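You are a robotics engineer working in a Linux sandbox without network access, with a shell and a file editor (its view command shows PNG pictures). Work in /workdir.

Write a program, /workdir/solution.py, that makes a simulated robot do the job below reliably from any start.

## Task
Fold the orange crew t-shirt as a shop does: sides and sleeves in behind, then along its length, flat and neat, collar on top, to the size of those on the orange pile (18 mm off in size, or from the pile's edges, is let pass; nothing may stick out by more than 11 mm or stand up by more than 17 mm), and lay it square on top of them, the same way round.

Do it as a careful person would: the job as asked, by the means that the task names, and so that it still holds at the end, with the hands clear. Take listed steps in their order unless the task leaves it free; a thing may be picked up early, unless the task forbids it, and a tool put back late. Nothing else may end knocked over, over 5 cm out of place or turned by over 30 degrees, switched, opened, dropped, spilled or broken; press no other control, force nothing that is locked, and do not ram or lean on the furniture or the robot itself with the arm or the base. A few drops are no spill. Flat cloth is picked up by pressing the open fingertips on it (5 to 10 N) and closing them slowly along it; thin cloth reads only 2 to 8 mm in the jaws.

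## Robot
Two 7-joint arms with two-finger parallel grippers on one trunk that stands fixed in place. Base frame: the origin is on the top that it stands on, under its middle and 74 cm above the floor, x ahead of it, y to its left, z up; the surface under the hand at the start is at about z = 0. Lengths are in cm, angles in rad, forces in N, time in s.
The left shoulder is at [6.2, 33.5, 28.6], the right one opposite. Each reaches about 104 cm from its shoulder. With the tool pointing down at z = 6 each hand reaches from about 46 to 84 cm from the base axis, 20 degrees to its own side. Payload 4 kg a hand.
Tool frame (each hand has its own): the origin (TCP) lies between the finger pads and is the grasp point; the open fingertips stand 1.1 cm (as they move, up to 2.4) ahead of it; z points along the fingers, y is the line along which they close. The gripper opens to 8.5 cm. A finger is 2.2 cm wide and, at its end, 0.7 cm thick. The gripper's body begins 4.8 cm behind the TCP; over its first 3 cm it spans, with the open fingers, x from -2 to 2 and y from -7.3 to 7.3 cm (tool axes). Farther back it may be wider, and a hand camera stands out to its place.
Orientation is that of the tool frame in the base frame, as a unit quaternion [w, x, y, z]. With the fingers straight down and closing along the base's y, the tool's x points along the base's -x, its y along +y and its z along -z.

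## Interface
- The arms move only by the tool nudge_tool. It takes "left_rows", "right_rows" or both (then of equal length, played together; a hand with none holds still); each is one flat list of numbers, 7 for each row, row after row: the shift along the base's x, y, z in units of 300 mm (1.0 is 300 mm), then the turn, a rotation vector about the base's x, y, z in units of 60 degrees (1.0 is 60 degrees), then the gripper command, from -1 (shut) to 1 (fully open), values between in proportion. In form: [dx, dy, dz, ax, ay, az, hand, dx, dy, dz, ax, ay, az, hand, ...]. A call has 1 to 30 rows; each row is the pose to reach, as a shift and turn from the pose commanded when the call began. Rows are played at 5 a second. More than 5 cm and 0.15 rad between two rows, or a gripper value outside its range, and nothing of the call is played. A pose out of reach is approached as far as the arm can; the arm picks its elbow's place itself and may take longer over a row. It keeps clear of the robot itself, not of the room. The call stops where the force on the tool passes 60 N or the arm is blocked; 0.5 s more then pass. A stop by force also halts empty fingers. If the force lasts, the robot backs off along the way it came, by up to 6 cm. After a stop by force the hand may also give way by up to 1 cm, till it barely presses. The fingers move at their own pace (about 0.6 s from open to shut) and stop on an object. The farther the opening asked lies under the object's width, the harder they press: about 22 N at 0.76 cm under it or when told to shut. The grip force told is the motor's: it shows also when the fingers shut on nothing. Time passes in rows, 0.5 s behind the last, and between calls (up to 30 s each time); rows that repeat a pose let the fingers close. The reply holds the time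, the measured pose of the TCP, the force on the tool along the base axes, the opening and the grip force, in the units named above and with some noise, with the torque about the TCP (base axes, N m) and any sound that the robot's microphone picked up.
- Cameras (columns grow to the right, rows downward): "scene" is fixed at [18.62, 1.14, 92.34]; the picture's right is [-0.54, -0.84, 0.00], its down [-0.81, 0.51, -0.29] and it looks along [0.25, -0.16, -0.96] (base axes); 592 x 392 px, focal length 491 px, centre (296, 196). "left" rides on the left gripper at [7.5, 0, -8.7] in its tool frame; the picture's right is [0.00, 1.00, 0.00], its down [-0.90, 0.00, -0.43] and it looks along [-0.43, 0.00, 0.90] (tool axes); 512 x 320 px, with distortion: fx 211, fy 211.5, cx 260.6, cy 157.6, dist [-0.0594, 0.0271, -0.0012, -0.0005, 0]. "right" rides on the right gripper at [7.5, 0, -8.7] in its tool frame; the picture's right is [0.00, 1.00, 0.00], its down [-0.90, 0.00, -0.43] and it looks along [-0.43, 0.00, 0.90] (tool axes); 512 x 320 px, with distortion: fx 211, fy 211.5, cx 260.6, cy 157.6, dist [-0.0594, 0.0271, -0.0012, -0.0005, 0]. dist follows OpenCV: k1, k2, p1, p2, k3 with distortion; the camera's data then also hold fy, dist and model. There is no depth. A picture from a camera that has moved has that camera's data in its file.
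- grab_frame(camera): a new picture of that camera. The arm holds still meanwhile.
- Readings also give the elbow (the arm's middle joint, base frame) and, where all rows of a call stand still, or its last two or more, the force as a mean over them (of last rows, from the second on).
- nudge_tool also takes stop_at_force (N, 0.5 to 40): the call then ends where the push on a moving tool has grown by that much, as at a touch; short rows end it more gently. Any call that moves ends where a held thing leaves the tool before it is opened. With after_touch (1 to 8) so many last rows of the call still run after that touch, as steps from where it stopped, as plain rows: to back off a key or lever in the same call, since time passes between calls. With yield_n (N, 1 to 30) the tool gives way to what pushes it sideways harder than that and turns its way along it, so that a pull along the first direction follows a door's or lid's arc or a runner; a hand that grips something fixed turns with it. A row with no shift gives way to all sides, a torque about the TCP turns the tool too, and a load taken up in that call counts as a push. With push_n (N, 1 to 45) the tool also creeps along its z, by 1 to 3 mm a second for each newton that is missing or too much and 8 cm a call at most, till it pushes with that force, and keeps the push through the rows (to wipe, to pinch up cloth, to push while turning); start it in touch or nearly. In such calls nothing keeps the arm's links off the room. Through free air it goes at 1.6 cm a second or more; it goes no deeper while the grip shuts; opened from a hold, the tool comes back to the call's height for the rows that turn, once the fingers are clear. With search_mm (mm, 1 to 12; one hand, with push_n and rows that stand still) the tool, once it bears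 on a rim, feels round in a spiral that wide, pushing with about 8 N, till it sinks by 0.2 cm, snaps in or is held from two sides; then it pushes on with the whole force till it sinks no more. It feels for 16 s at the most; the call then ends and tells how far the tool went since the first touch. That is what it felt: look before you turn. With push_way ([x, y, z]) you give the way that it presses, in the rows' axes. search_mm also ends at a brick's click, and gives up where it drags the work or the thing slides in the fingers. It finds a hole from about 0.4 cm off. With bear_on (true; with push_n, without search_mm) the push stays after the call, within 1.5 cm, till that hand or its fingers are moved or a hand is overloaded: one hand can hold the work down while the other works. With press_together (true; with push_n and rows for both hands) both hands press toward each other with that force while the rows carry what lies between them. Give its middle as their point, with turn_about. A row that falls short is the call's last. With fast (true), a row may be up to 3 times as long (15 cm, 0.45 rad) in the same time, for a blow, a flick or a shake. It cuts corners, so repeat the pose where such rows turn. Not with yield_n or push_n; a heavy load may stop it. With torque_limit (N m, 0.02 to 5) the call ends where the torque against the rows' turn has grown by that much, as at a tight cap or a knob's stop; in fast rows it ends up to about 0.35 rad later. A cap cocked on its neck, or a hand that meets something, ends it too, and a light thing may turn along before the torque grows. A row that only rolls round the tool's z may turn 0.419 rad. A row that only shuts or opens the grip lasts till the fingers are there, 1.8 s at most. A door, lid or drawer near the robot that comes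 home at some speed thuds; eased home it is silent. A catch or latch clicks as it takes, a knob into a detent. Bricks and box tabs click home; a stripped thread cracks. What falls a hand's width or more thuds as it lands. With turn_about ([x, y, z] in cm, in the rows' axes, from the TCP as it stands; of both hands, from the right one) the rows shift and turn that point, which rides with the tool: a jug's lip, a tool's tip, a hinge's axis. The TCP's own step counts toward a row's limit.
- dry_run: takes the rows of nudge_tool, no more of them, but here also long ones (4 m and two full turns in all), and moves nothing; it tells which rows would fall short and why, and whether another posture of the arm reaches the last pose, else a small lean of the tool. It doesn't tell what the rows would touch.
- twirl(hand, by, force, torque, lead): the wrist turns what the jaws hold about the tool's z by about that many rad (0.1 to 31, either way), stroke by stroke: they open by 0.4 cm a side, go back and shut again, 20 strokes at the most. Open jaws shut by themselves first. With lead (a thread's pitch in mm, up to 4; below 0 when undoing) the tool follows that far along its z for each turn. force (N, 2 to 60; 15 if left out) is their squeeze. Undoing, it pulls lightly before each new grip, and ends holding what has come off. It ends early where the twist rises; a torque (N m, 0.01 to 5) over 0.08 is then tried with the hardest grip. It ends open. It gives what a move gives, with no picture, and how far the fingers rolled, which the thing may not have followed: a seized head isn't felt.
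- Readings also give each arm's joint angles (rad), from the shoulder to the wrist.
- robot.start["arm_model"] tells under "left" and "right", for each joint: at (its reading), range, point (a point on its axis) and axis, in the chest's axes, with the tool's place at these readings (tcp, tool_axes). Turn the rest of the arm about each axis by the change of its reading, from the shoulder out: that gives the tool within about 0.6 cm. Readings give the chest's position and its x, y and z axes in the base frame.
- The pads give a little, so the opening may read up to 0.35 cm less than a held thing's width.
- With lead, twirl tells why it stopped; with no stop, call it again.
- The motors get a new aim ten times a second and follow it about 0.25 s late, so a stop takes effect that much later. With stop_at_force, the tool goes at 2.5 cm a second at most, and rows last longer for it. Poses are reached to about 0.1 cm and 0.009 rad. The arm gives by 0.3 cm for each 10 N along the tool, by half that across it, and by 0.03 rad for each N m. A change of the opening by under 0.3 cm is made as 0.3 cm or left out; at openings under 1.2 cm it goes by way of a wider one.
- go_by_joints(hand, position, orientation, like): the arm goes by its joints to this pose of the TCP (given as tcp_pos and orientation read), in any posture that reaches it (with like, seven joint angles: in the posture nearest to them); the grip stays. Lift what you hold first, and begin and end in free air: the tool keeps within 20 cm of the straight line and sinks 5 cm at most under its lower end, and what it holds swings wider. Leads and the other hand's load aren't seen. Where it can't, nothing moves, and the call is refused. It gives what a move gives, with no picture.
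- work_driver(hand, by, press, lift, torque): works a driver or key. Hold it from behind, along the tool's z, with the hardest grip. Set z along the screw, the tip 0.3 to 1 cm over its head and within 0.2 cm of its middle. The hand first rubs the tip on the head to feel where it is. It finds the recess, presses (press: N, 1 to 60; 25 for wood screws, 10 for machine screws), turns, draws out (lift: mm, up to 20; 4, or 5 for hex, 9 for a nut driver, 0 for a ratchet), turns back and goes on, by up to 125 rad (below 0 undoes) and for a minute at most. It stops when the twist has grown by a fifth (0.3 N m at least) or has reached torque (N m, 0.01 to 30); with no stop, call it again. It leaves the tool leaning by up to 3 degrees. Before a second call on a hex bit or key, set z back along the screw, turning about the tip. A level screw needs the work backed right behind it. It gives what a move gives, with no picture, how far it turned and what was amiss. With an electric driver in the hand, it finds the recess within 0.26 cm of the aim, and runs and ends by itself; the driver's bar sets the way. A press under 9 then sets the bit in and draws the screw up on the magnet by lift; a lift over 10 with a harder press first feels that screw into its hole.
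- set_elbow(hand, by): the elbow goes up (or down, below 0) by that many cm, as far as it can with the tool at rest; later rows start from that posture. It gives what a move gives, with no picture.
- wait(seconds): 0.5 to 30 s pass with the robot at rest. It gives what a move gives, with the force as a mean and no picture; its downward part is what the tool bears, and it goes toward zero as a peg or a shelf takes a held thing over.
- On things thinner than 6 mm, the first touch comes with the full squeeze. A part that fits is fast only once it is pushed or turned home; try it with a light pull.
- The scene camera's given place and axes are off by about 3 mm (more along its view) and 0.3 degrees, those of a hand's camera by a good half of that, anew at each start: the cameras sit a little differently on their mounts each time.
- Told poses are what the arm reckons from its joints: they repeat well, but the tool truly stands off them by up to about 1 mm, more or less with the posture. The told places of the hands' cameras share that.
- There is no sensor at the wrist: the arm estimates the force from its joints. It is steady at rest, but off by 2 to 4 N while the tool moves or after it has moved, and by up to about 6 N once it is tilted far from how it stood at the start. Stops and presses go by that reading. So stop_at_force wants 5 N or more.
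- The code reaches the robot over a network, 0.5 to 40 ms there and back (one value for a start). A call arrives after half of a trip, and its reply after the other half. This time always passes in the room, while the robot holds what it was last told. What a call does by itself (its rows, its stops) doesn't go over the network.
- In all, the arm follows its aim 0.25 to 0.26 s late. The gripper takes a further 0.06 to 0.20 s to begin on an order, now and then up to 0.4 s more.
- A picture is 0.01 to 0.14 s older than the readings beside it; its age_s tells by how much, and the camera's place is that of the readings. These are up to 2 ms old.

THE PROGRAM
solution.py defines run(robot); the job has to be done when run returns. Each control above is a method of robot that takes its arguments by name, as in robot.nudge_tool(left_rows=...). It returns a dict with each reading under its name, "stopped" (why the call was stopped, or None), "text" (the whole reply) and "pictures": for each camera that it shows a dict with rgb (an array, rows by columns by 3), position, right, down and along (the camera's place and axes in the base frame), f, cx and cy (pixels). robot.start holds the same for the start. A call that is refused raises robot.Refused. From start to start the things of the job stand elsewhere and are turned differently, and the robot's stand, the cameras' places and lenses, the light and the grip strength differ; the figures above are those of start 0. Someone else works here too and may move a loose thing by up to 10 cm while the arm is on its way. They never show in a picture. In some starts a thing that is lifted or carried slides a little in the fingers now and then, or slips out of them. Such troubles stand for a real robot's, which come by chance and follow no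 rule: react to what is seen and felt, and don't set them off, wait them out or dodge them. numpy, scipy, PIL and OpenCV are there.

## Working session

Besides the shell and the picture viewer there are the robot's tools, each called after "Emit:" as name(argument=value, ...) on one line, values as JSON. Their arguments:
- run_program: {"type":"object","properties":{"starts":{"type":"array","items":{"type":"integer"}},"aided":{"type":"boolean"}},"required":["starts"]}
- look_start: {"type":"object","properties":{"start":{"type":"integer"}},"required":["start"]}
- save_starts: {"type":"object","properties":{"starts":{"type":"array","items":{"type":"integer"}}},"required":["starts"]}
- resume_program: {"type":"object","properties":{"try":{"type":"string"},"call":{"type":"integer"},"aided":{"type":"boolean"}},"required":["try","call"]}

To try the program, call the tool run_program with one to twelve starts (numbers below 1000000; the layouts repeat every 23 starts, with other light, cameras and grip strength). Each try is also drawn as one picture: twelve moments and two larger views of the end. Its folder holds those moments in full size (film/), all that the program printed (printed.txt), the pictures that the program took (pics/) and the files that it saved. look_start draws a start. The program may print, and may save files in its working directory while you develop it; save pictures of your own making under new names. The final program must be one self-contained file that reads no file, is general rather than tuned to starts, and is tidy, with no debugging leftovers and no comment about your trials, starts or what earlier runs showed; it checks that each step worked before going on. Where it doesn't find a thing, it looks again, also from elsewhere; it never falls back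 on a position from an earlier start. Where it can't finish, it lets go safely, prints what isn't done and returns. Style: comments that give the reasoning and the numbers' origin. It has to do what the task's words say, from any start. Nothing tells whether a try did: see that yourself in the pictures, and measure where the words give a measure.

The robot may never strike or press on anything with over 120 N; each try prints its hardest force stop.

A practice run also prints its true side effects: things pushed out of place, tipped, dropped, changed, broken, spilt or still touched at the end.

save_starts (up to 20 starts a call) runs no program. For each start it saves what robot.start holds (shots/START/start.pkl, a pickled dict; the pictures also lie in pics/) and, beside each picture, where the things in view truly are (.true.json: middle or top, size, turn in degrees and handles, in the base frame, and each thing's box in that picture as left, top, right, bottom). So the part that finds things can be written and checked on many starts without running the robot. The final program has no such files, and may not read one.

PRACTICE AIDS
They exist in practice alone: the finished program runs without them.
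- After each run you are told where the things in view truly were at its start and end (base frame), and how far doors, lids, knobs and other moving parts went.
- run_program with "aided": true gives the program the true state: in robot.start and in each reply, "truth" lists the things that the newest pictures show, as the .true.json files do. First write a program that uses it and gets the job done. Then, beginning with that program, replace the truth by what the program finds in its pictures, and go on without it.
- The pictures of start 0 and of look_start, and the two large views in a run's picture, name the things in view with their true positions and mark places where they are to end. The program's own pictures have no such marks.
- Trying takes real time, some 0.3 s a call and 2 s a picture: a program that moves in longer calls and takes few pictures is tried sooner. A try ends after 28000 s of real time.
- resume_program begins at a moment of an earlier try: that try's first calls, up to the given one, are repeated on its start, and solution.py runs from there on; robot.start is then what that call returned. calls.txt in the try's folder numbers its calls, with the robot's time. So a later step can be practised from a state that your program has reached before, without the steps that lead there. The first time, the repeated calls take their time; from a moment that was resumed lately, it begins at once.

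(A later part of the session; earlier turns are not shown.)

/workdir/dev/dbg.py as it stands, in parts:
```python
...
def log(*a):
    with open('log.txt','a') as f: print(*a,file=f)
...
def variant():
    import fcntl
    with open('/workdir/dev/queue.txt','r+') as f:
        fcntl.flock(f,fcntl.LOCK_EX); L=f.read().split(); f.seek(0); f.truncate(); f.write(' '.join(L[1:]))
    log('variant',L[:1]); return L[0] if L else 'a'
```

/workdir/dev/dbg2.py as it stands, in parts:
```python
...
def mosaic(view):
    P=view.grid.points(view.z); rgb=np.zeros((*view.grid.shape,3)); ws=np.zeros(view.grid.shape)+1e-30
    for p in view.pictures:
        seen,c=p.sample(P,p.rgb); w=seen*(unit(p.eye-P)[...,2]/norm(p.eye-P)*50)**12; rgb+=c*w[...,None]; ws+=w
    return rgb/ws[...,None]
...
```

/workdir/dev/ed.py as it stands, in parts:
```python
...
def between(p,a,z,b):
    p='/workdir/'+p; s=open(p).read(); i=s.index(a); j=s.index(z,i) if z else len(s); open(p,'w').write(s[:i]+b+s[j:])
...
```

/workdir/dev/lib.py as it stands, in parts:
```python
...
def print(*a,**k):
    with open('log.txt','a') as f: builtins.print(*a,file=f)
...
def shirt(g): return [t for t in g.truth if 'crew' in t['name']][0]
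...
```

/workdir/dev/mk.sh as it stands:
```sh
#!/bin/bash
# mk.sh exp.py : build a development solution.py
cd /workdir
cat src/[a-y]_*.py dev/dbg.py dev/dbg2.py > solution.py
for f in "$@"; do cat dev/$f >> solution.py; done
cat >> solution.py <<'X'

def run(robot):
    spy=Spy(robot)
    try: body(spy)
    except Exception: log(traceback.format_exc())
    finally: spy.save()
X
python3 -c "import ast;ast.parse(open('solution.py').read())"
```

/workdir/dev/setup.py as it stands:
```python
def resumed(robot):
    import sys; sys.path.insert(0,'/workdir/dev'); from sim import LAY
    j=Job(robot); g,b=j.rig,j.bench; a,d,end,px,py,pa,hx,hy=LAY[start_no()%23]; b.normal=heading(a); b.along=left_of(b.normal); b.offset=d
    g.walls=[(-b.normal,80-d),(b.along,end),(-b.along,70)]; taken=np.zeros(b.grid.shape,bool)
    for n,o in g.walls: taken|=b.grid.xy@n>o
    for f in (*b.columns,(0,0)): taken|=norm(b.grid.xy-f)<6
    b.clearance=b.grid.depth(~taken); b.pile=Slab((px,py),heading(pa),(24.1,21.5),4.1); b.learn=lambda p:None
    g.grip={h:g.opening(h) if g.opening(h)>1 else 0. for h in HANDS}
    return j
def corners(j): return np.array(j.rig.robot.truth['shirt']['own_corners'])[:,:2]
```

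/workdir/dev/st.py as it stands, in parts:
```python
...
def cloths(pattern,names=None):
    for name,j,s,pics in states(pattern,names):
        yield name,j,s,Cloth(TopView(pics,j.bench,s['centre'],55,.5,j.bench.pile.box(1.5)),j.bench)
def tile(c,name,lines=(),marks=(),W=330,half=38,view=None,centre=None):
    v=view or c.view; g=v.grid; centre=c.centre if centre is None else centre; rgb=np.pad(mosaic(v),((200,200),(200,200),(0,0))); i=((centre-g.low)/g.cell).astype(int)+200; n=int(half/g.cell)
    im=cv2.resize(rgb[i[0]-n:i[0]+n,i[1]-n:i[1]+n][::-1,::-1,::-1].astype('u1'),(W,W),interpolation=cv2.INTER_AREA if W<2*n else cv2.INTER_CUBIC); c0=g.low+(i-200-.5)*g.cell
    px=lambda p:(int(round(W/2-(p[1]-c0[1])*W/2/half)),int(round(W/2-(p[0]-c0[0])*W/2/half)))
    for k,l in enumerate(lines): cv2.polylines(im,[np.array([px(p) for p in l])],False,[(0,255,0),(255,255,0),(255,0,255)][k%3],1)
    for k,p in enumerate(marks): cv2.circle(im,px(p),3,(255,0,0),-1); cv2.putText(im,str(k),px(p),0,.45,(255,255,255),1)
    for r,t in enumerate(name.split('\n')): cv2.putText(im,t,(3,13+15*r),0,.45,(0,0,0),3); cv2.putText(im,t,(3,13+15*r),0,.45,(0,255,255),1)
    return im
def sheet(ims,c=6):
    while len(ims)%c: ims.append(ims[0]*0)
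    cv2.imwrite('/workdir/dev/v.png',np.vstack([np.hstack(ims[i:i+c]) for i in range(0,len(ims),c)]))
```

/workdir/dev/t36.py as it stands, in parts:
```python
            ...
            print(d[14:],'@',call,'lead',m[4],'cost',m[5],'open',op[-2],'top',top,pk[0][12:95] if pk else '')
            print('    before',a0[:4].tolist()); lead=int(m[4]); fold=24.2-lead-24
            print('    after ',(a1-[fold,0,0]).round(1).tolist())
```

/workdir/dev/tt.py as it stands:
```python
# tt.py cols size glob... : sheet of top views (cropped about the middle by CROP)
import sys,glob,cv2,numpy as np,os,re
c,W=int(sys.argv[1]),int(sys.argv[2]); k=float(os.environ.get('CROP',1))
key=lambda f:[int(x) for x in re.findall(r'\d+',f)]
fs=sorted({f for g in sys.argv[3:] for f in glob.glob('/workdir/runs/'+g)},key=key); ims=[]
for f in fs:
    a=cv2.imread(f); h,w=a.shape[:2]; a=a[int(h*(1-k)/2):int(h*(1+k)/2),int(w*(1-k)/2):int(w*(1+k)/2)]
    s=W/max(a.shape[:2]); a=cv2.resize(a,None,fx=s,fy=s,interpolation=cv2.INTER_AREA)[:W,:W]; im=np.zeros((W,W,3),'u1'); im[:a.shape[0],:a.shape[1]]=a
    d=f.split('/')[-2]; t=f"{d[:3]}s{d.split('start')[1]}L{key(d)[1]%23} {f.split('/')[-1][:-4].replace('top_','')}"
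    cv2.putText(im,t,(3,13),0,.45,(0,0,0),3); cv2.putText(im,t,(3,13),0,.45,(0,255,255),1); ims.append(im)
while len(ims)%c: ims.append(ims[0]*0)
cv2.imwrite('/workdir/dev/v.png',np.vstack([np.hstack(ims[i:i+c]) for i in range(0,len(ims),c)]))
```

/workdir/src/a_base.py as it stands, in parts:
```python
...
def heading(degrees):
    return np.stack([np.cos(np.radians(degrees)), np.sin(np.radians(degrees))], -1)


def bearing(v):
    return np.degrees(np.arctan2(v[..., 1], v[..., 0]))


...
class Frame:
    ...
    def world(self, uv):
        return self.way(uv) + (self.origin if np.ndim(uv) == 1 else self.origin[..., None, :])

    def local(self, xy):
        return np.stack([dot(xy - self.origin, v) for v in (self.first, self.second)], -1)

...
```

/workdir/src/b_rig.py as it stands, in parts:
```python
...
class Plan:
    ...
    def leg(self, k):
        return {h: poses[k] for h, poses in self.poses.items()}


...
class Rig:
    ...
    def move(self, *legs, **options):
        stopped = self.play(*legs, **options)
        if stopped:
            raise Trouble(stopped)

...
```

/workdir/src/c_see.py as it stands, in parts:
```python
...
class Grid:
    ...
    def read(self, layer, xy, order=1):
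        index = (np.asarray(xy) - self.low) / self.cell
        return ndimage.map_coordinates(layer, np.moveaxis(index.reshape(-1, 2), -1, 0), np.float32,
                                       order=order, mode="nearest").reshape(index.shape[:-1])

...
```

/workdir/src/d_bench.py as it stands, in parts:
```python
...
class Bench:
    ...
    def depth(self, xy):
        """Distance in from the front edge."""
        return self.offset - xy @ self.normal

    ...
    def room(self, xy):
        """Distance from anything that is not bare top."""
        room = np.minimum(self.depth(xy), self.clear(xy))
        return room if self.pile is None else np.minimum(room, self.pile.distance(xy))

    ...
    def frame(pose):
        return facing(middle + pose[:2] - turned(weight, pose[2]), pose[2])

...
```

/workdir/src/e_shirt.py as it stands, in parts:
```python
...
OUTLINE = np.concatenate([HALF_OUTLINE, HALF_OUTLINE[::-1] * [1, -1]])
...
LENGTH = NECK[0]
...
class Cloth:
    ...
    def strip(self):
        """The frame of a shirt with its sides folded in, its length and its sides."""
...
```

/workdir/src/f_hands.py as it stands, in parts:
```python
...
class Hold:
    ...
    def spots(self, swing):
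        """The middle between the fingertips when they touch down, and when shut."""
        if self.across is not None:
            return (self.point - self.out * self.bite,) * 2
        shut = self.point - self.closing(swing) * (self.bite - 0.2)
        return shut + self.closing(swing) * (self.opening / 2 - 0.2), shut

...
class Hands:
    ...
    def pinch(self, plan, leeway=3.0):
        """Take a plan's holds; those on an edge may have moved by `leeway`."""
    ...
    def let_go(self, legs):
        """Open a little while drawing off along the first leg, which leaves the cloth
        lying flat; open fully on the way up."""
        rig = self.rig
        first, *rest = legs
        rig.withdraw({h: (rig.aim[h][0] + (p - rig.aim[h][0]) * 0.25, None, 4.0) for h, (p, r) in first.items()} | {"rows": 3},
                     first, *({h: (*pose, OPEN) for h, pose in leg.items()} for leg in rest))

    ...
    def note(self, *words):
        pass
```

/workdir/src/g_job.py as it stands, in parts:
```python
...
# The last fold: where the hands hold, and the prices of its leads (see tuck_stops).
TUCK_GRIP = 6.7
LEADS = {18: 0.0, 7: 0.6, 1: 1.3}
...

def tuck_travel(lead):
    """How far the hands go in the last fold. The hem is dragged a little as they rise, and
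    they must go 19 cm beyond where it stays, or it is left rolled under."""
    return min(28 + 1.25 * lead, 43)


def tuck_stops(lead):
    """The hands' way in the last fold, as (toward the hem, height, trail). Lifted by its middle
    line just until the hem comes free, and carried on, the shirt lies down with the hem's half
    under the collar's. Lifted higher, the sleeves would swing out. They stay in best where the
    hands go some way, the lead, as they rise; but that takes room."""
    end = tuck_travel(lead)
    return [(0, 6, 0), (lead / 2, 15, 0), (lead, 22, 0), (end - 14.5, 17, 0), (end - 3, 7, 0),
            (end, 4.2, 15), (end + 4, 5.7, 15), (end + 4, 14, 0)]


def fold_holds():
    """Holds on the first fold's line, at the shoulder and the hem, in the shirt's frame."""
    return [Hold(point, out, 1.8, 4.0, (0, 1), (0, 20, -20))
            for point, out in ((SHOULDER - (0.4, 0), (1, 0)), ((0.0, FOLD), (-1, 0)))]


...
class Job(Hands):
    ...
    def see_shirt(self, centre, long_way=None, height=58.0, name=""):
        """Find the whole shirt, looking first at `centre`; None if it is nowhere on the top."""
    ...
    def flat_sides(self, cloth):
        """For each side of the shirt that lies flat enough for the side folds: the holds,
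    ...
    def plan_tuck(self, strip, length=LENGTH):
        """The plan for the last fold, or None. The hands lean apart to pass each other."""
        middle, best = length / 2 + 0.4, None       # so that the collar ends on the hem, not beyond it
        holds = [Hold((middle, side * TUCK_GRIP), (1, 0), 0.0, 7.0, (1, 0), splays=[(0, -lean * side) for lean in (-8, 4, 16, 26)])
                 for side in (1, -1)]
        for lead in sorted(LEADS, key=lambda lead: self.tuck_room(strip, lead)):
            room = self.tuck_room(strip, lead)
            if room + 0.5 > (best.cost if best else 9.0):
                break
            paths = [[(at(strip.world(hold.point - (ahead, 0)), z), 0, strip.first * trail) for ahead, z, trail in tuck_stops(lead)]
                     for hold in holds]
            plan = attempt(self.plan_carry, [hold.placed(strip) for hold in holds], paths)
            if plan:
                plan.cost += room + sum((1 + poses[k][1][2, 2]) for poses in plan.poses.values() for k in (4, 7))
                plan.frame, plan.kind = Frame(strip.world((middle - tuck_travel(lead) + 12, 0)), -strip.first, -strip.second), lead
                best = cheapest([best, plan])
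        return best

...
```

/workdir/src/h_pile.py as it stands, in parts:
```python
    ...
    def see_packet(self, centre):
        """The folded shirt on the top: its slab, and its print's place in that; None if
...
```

View /workdir/dev/v.png

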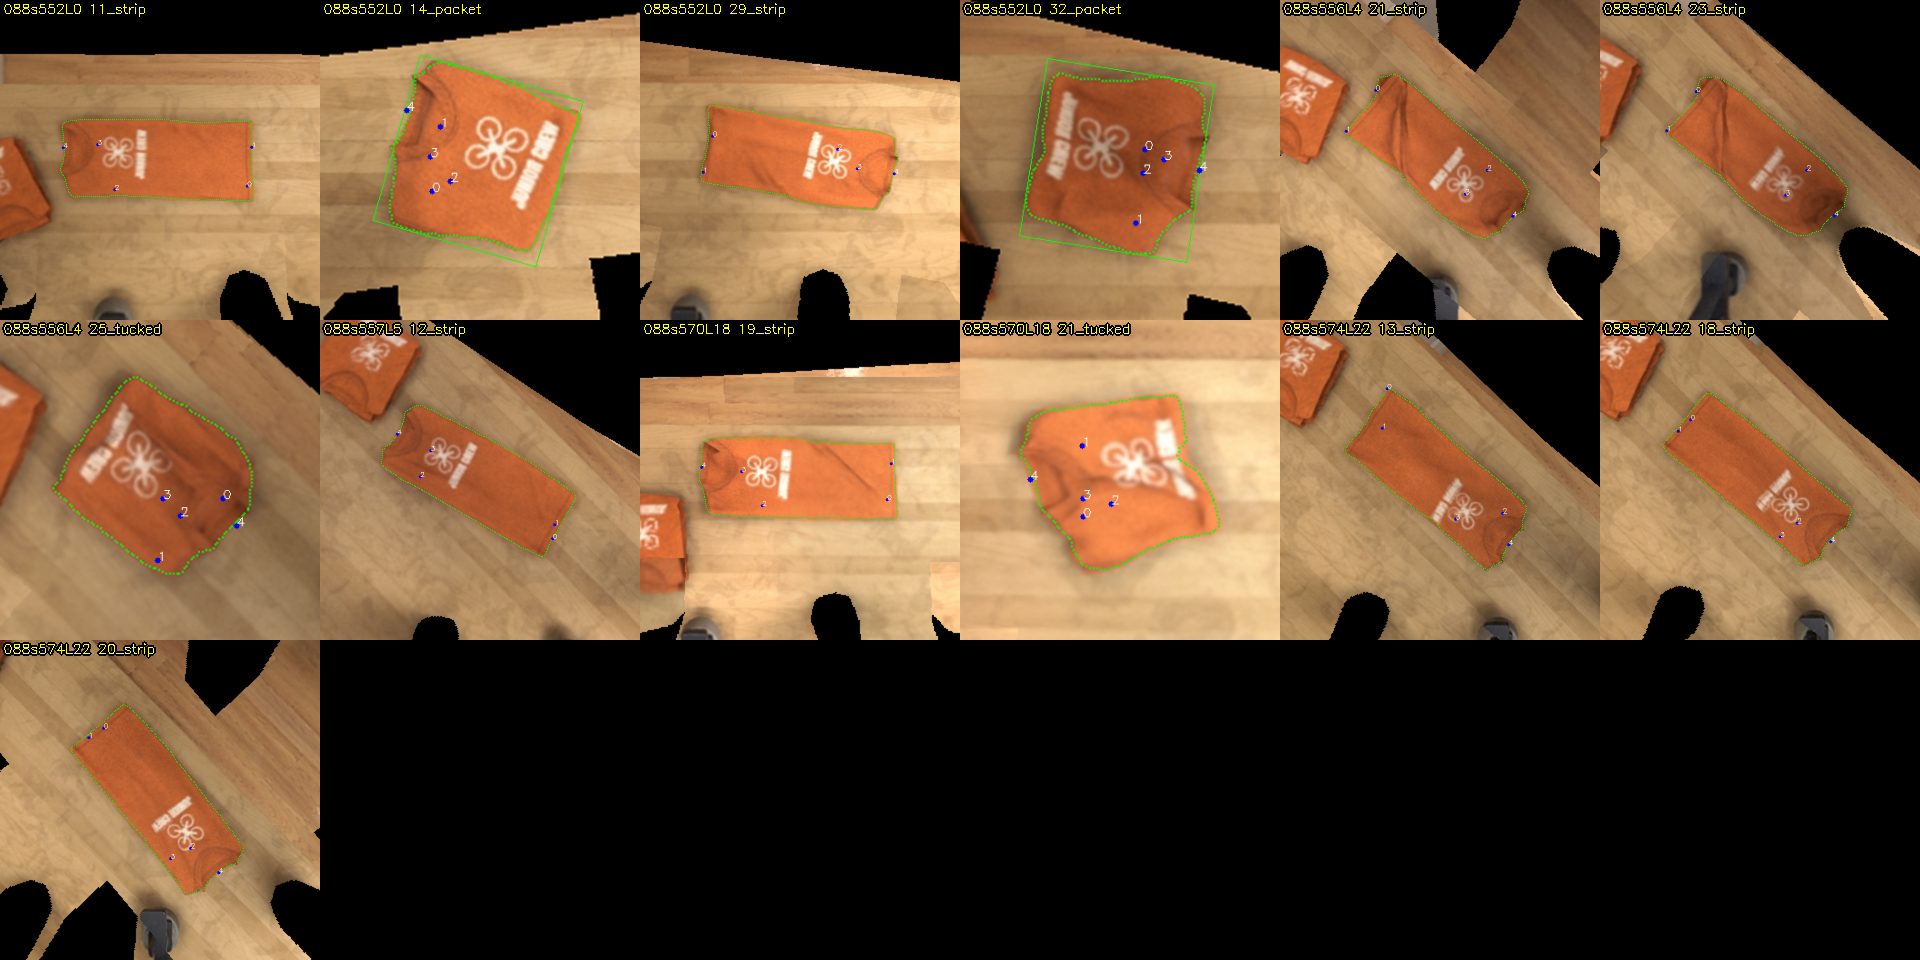

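```bash
cd /workdir; python3 - <<'X'
import sys; sys.path.insert(0,'dev'); from ed import *
between(G,"def tuck_travel","def fold_holds",'''def tuck_travel(lead):
    """How far the hands go in the last fold. As they rise the hem is drawn to 11.5 cm ahead
    of them; they must go 23 cm beyond where it stays, or it is left rolled under."""
    return min(lead, 11) + 11.5 + 23


def tuck_stops(lead):
    """The hands' way in the last fold, as (toward the hem, height, trail). Lifted by its middle
    line just until the hem comes free, and carried on in an arc about the hem, the shirt lies
    down with the hem's half under the collar's. Lifted higher, the sleeves would swing out. They
    stay in best where the hands go some way, the lead, as they rise; but that takes room."""
    end = tuck_travel(lead)
    return [(0, 6, 0), (lead / 2, 15, 0), (lead, 22, 0), (end - 18, 21, 0), (end - 8, 15, 0), (end - 2, 7, 5),
            (end, 4.2, 15), (end + 4, 5.7, 15), (end + 4, 14, 0)]


''')
sub(G,"for k in (4, 7))","for k in (4, 8))")
X
cat > dev/exp21.py <<'X'
def body(robot):
    global LEADS
    j=resumed(robot); j.rig.block=j.bench.pile; lead,mid=variant().split(','); LEADS={int(lead):0.}
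    globals()['MID']=float(mid)
    t=robot.truth['shirt']; c=j.see_shirt(np.array(t['centre'][:2]),name='strip'); strip,length,_=c.strip()
    j.tuck_room=lambda *a:0.
    plan=j.plan_tuck(strip,length); j.note("tuck", list(plan.holds), strip.origin, round(bearing(strip.first)), plan.kind, plan.cost, plan)
    j.pinch(plan); j.rig.move(*(plan.leg(k) for k in range(2, len(plan) - 2))); j.let_go([plan.leg(-2), plan.leg(-1)])
    j.see_packet(plan.frame.origin)
X
sed -i 's/middle, best = length \/ 2 + 0.4, None /middle, best = length \/ 2 + MID, None /; s/^TUCK_GRIP = 6.7/TUCK_GRIP = 6.7\nMID = 0.4/' src/g_job.py
sed -i 's/fold=24.2-lead-24/fold=24.2-(lead+24 if int(d[14:17])<89 else min(lead,11)+34.5)/' dev/t36.py
echo "18,0.8 3,0.8" > dev/queue.txt; dev/mk.sh setup.py exp21.py
```

```text
(no output)
```

Emit:
resume_program(try="088_start552", call=105, aided=true)

```text
start 552: the program ran to its end; ended at 248 s after 4 calls; force stops 0; side effects: none; picture: runs/090_start552/film.png
truly, at the start (base frame, cm): orange crew t-shirt middle [42.4, -1.8, 3.0], its own corners (two of the hem, then the upper outer ends) [[50.2, -3.7, 0.2], [43.5, 1.1, 0.5], [43.5, 6.8, 0.1], [48.0, -10.6, 0.1]], the middle of its top edge [32.5, 0.6, 0.9], 18% lying open; folded orange t-shirt middle [31.6, 28.5, 3.1], turned 113.0 degrees; folded orange t-shirt middle [30.8, 27.5, 1.0], turned 111.0 degrees
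truly, at the end (base frame, cm): orange crew t-shirt middle [39.4, -9.5, 0.7], its own corners (two of the hem, then the upper outer ends) [[32.8, -33.4, 0.2], [42.6, -34.6, 0.2], [31.9, -0.3, 0.1], [43.2, 4.0, 1.1]], the middle of its top edge [42.4, 12.6, 0.3], 52% lying open
```

Emit:
resume_program(try="088_start552", call=105, aided=true)

```text
start 552: the program ran to its end; ended at 282 s after 18 calls; force stops 0; side effects: none; picture: runs/091_start552/film.png
truly, at the start (base frame, cm): orange crew t-shirt middle [42.4, -1.8, 3.0], its own corners (two of the hem, then the upper outer ends) [[50.2, -3.7, 0.2], [43.5, 1.1, 0.5], [43.5, 6.8, 0.1], [48.0, -10.6, 0.1]], the middle of its top edge [32.5, 0.6, 0.9], 18% lying open; folded orange t-shirt middle [31.6, 28.5, 3.1], turned 113.0 degrees; folded orange t-shirt middle [30.8, 27.5, 1.0], turned 111.0 degrees
truly, at the end (base frame, cm): orange crew t-shirt middle [40.2, -41.9, 1.3], its own corners (two of the hem, then the upper outer ends) [[35.1, -30.4, 1.7], [47.9, -30.9, 1.1], [38.4, -38.1, 0.6], [41.4, -35.5, 1.1]], the middle of its top edge [46.0, -30.7, 1.3], 29% lying open; folded orange t-shirt middle [31.6, 28.5, 3.1], turned 113.0 degrees; folded orange t-shirt middle [30.8, 27.5, 1.0], turned 111.0 degrees
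```

```bash
cd /workdir; python3 dev/t36.py '09[01]*' | cut -c1-170; tail -n 3 runs/09[01]*/log.txt | cut -c1-200; python3 dev/tt.py 3 450 '09[01]*/top_*packet.png' '088_start552/top_14*'
```

```text
091_start552 @ 4 lead 3 cost 1.66 open ['3.99', '4.03'] top 3.9 [39.9, -41.3] -102 [24.2, 23.2] -0.0 0.92 [0.1, 2.6] -7.7 0.89 cpu 2
    before [[1.2, 6.1, 0.2], [0.3, -3.7, 0.2], [34.2, 8.2, 0.1], [38.9, -2.9, 1.1]]
    after  [[17.6, 4.0, 1.7], [17.5, -8.9, 1.1], [10.0, 0.4, 0.6], [12.7, -2.5, 1.1], [17.6, -7.0, 1.3]]
==> runs/090_start552/log.txt <==
AttributeError: 'NoneType' object has no attribute 'holds'

END real 4 sim 247.8

==> runs/091_start552/log.txt <==
SEE packet area 500 print 61 unseen 0.0 centre [ 40.4 -41.4]
NOTE packet [39.9, -41.3] -102 [24.2, 23.2] -0.0 0.92 [0.1, 2.6] -7.7 0.89 cpu 2
END real 131 sim 282.0
```

View /workdir/dev/v.png

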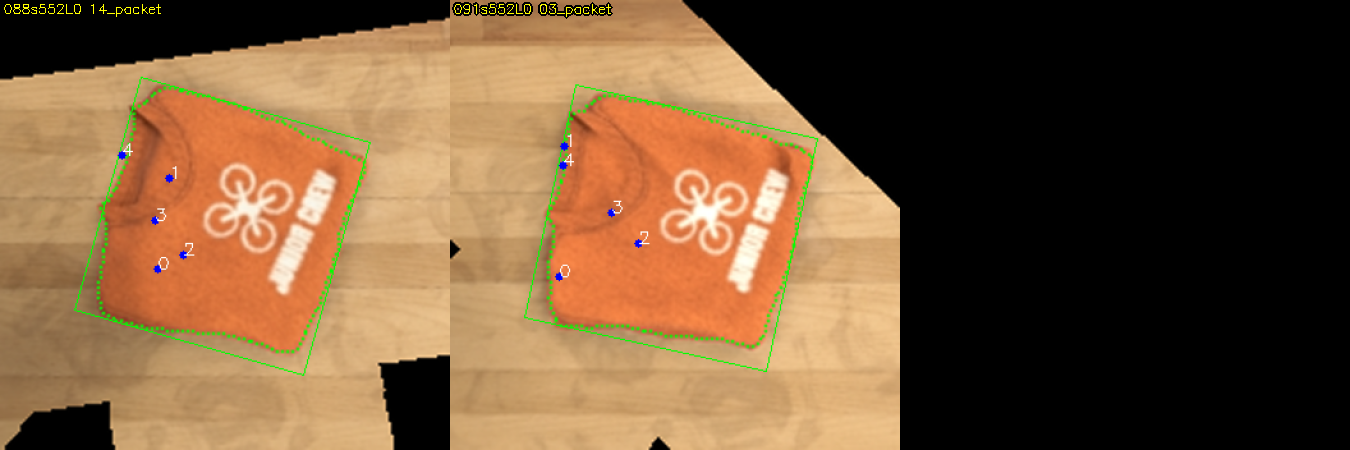

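```bash
cd /workdir/dev; export OMP_NUM_THREADS=1; cat > t41.py <<'X'
from st import *
ims=[]
for name,j,s,c in cloths(sys.argv[1],['strip']):
    d=glob.glob(f"/workdir/runs/{name[:3]}_start{name[4:7]}")[0]; L=open(d+'/log.txt').read().split('\n'); k=int(re.match(r'\d+',name[8:])[0])
    i=[n for n,l in enumerate(L) if l.startswith('SEE')][k]; prev=[l for l in L[:i] if l.startswith(('NOTE lay','NOTE slide'))][-1]
    if 'slide' in prev or c.shirt is None: continue
    lays=[l for l in L[:i] if re.match(r'NOTE lay .*\] -?\d+ -?\d+ (-6|-1) ',l)]
    m=re.match(r'NOTE lay (.*?) (\[.*?\]) (-?\d+) (-?\d+) (-?\d+) ([\d.]+)',lays[-1]); near=heading(float(m[4]))
    strip,length,sides=c.strip(); sg=np.sign(strip.second@near)
    off=strip.local(c.shirt.world([(LENGTH-7,0),(LENGTH/2,0)]))[:,1]*sg; w=sides[:,1]-sides[:,0]
    t=s['truth']; P=strip.local(np.array(t['own_corners']+[t['neck']])[:,:2])*[1,sg]
    v=c.view; g=v.grid; uv=strip.local(g.xy); lum=np.log(mosaic(v)[...,1]+4)
    gr=np.hypot(*[ndimage.gaussian_filter(lum,2.5,order=o) for o in((1,0),(0,1))])/g.cell
    body=(c.depth>2)&(uv[...,0]<24); sh=(c.depth>1.8)&(uv[...,0]>24)&(g.depth(v.print>.2)<-2)
    ready=[l[11:20] for l in L[:i] if l.startswith('NOTE ready')][-2:]
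    print(name,m[5],'off',off.round(1),'w',w[[2,20,38]].round(1),'len',round(length,1),'neck',P[4,1].round(1),'hem',np.sort(P[:2,1]).round(1),'slv',P[2:4].round(0).tolist(),'crease',np.percentile(gr[body],[90,98]).round(3),ready)
    ims.append(tile(c,name,marks=np.array(t['own_corners']+[t['neck']])[:,:2],half=27,W=380))
sheet(ims,5)
X
python3 t41.py '088*'
```

```text
088s552.5strip -6 off [-1.3 -1.1] w [19.5 19.5 19.3] len 47.8 neck -2.0 hem [-3.8  6.1] slv [[34.0, 8.0], [39.0, -3.0]] crease [0.028 0.046] ['0.41 0.19', '1.46 1.5 ']
088s552.15strip -6 off [0.9 1.8] w [19.6 19.2 20. ] len 47.8 neck 0.9 hem [-7.4  1.9] slv [[33.0, 4.0], [39.0, 0.0]] crease [0.053 0.078] ['0.25 0.21', '1.45 0.75']
088s556.10strip -6 off [-0.4 -0.7] w [20.  19.4 19.4] len 47.4 neck 1.2 hem [-9.7  2.8] slv [[35.0, 6.0], [34.0, -2.0]] crease [0.118 0.19 ] ['0.13 0.28', '4.37 7.09']
088s557.5strip -6 off [0.4 0.9] w [18.6 19.4 18.9] len 47.6 neck -0.6 hem [-3.9 -0.6] slv [[36.0, -7.0], [37.0, -0.0]] crease [0.034 0.048] ['0.22 0.14', '0.25 0.21']
088s559.9strip -6 off [0.6 1.1] w [18.5 19.3 18.7] len 47.8 neck -0.1 hem [-4.4 -0.6] slv [[36.0, -7.0], [38.0, 3.0]] crease [0.044 0.061] ['0.24 0.12', '0.11 0.18']
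088s563.7strip -6 off [-1.  -1.8] w [20.8 19.6 18.7] len 47.5 neck -2.0 hem [-4.4  6.1] slv [[37.0, 8.0], [39.0, -0.0]] crease [0.047 0.059] ['0.4 0.14 ', '3.68 6.51']
088s564.5strip -6 off [0.7 3.3] w [20.5 19.5 20. ] len 47.9 neck -0.5 hem [-9.3 -0.1] slv [[40.0, -3.0], [33.0, 4.0]] crease [0.03  0.038] ['0.51 0.26', '0.14 0.23']
088s564.7strip -6 off [-0.4 -1. ] w [19.1 19.  19.8] len 47.1 neck 0.4 hem [-1.1  6.1] slv [[37.0, 6.0], [37.0, -2.0]] crease [0.041 0.062] ['0.19 0.16', '1.07 1.5 ']
088s564.17strip -6 off [1.3 0.4] w [18.9 18.9 17.8] len 47.1 neck 1.3 hem [-7.6  6.2] slv [[33.0, -8.0], [37.0, 4.0]] crease [0.034 0.049] ['0.21 0.09', '0.51 0.13']
088s568.5strip -6 off [0.1 0.4] w [19.9 18.9 19.1] len 47.5 neck -0.5 hem [-4.7  6. ] slv [[37.0, -1.0], [36.0, 6.0]] crease [0.039 0.051] ['2.61 0.24', '0.21 0.12']
088s570.9strip -6 off [-1.8 -0.8] w [19.  19.3 19.3] len 49.1 neck -2.0 hem [-4.6  4.5] slv [[33.0, 7.0], [39.0, -1.0]] crease [0.052 0.093] ['0.38 0.1 ', '0.33 0.98']
088s574.6strip -6 off [1.1 3.3] w [19.8 19.  19. ] len 48.5 neck 1.2 hem [-8.9 -0.5] slv [[41.0, -4.0], [33.0, 5.0]] crease [0.049 0.062] ['0.76 0.12', '0.2 0.43 ']
088s574.8strip -6 off [ 0.3 -0.6] w [18.5 19.  18.5] len 48.0 neck 0.7 hem [-0.6  3.6] slv [[38.0, 2.0], [37.0, 8.0]] crease [0.046 0.064] ['0.74 0.24', '0.1 0.17 ']
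```

View /workdir/dev/v.png

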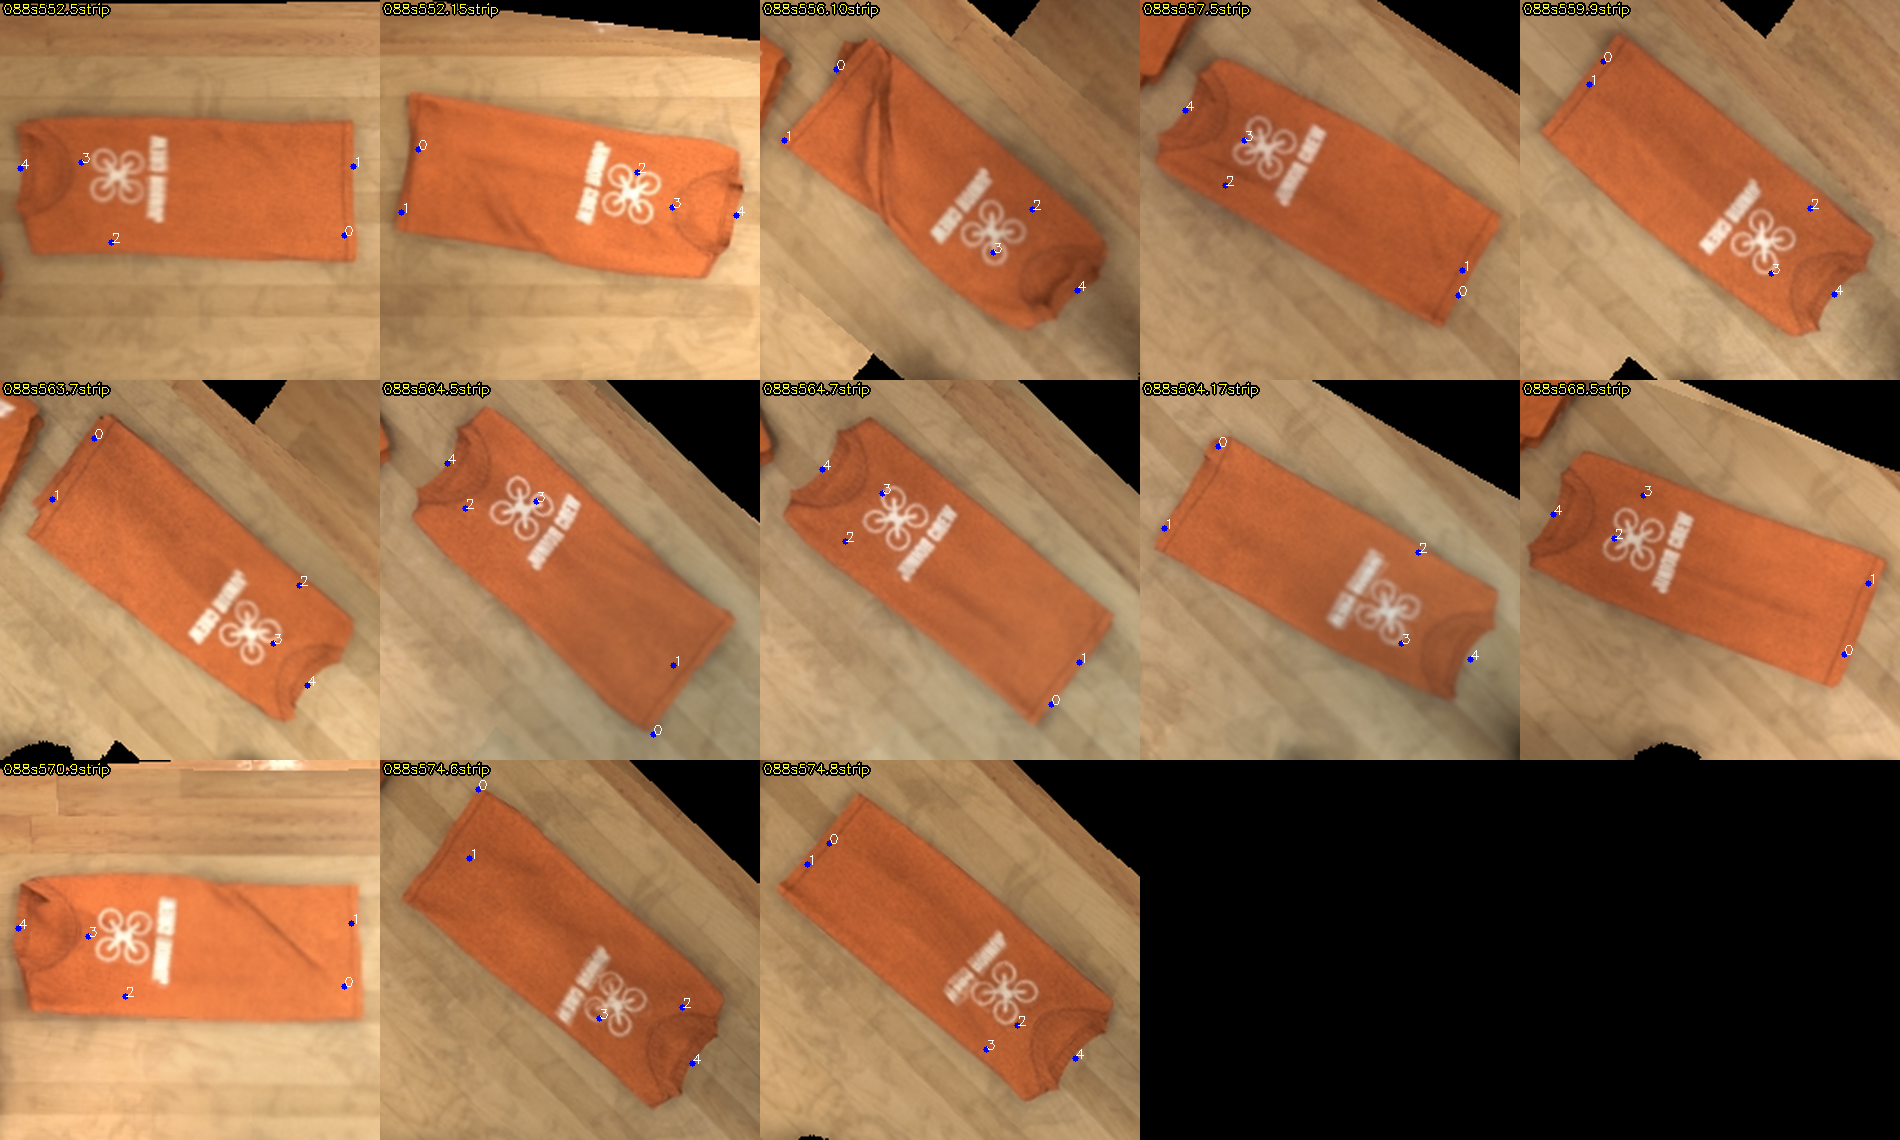

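```bash
cd /workdir/dev; export OMP_NUM_THREADS=1; cat > t42.py <<'X'
from st import *
ims=[]; prev=None
for name,j,s,c in cloths(sys.argv[1]):
    if s['name']=='strip' and prev and prev[2]['name']!='strip':
        n,jj,ss,cc=prev; t=ss['truth']; lines=[]; marks=[]
        if cc.shirt:
            for holds,hd,gap in jj.flat_sides(cc): marks+=[h.spots(0)[0] for h in holds]
            lines=[cc.shirt.world(np.r_[OUTLINE,OUTLINE[:1]])]
            print(n,'neck',cc.shirt.local(np.array(t['neck'][:2])).round(1))
        ims.append(tile(cc,n,lines,marks,half=31,W=380))
    prev=name,j,s,c
sheet(ims,5)
X
cd /tmp; PYTHONPATH=/workdir/dev python3 /workdir/dev/t42.py '088*'
```

```text
Traceback (most recent call last):
  File "/workdir/dev/t42.py", line 1, in <module>
    from st import *
  File "/workdir/dev/st.py", line 2, in <module>
    import sys,glob,pickle,os,re,numpy as np,cv2
ModuleNotFoundError: No module named 'cv2'
```

View /workdir/dev/v.png

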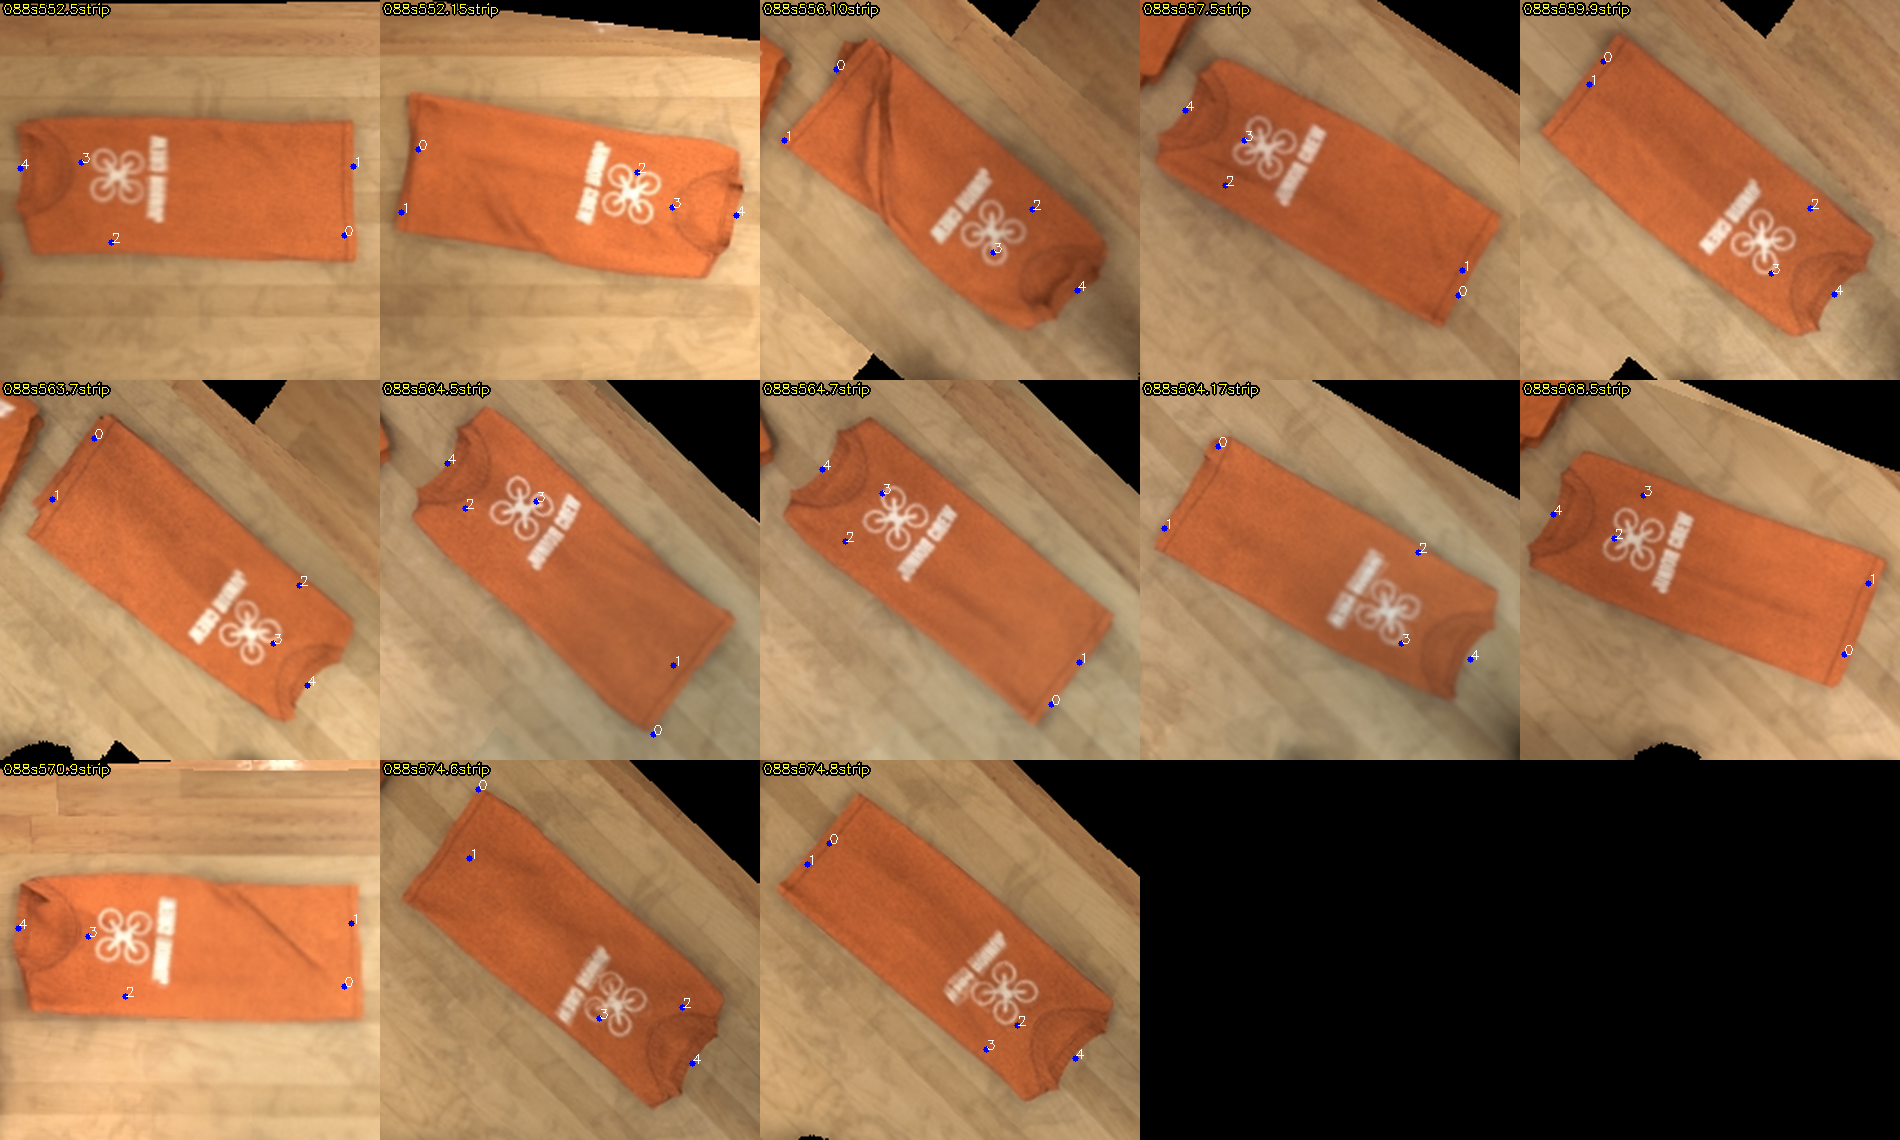

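```bash
cd /workdir; ls; ls src dev; wc -l src/*; cat dev/mk.sh; cat dev/full.py; cat dev/steps.txt
```

```text
dev
old
pics
runs
shots
solution.py
src
start0
dev:
__pycache__
cmp.py
data.py
dbg.py
dbg2.py
ed.py
exp0.py
exp1.py
exp10.py
exp11.py
exp12.py
exp13.py
exp14.py
exp15.py
exp16.py
exp17.py
exp18.py
exp19.py
exp2.py
exp20.py
exp21.py
exp3.py
exp4.py
exp5.py
exp6.py
exp7.py
exp8.py
exp9.py
films.py
full.py
geo.py
hooks.py
kin.py
lay.py
lg.sh
lib.py
maps.py
mk.sh
mock.py
mockres.py
pk.py
plans.py
queue.txt
reach.py
res.sh
rows.py
schem.py
setup.py
sheet.py
sheet0.png
sheet1.png
sim.py
st.py
steps.txt
t1.py
t10.py
t11.py
t12.py
t13.py
t14.py
t15.py
t16.py
t17.py
t2.py
t20.py
t21.py
t22.py
t23.py
t24.py
t25.py
t3.py
t30.py
t31.py
t32.py
t33.py
t34.py
t35.py
t36.py
t37.py
t38.py
t39.py
t4.py
t40.py
t41.py
t42.py
t5.py
t6.py
t7.py
t8.py
t9.py
tops.py
tt.py
tuckmap.pkl
v.png
v1.png
v2.png

src:
a_base.py
b_rig.py
c_see.py
d_bench.py
e_shirt.py
f_hands.py
g_job.py
h_pile.py
   249 src/a_base.py
   349 src/b_rig.py
   167 src/c_see.py
   222 src/d_bench.py
   178 src/e_shirt.py
   458 src/f_hands.py
   439 src/g_job.py
   244 src/h_pile.py
  2306 total
#!/bin/bash
# mk.sh exp.py : build a development solution.py
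cd /workdir
cat src/[a-y]_*.py dev/dbg.py dev/dbg2.py > solution.py
for f in "$@"; do cat dev/$f >> solution.py; done
cat >> solution.py <<'X'

def run(robot):
    spy=Spy(robot)
    try: body(spy)
    except Exception: log(traceback.format_exc())
    finally: spy.save()
X
python3 -c "import ast;ast.parse(open('solution.py').read())"
def body(robot):
    j=Job(robot)
    try: j.do(int(open('/workdir/dev/steps.txt').read())); log('RESULT done')
    except (Trouble,Lost) as w: log('RESULT not done',w)
    robot.wait(seconds=.5)
16
```

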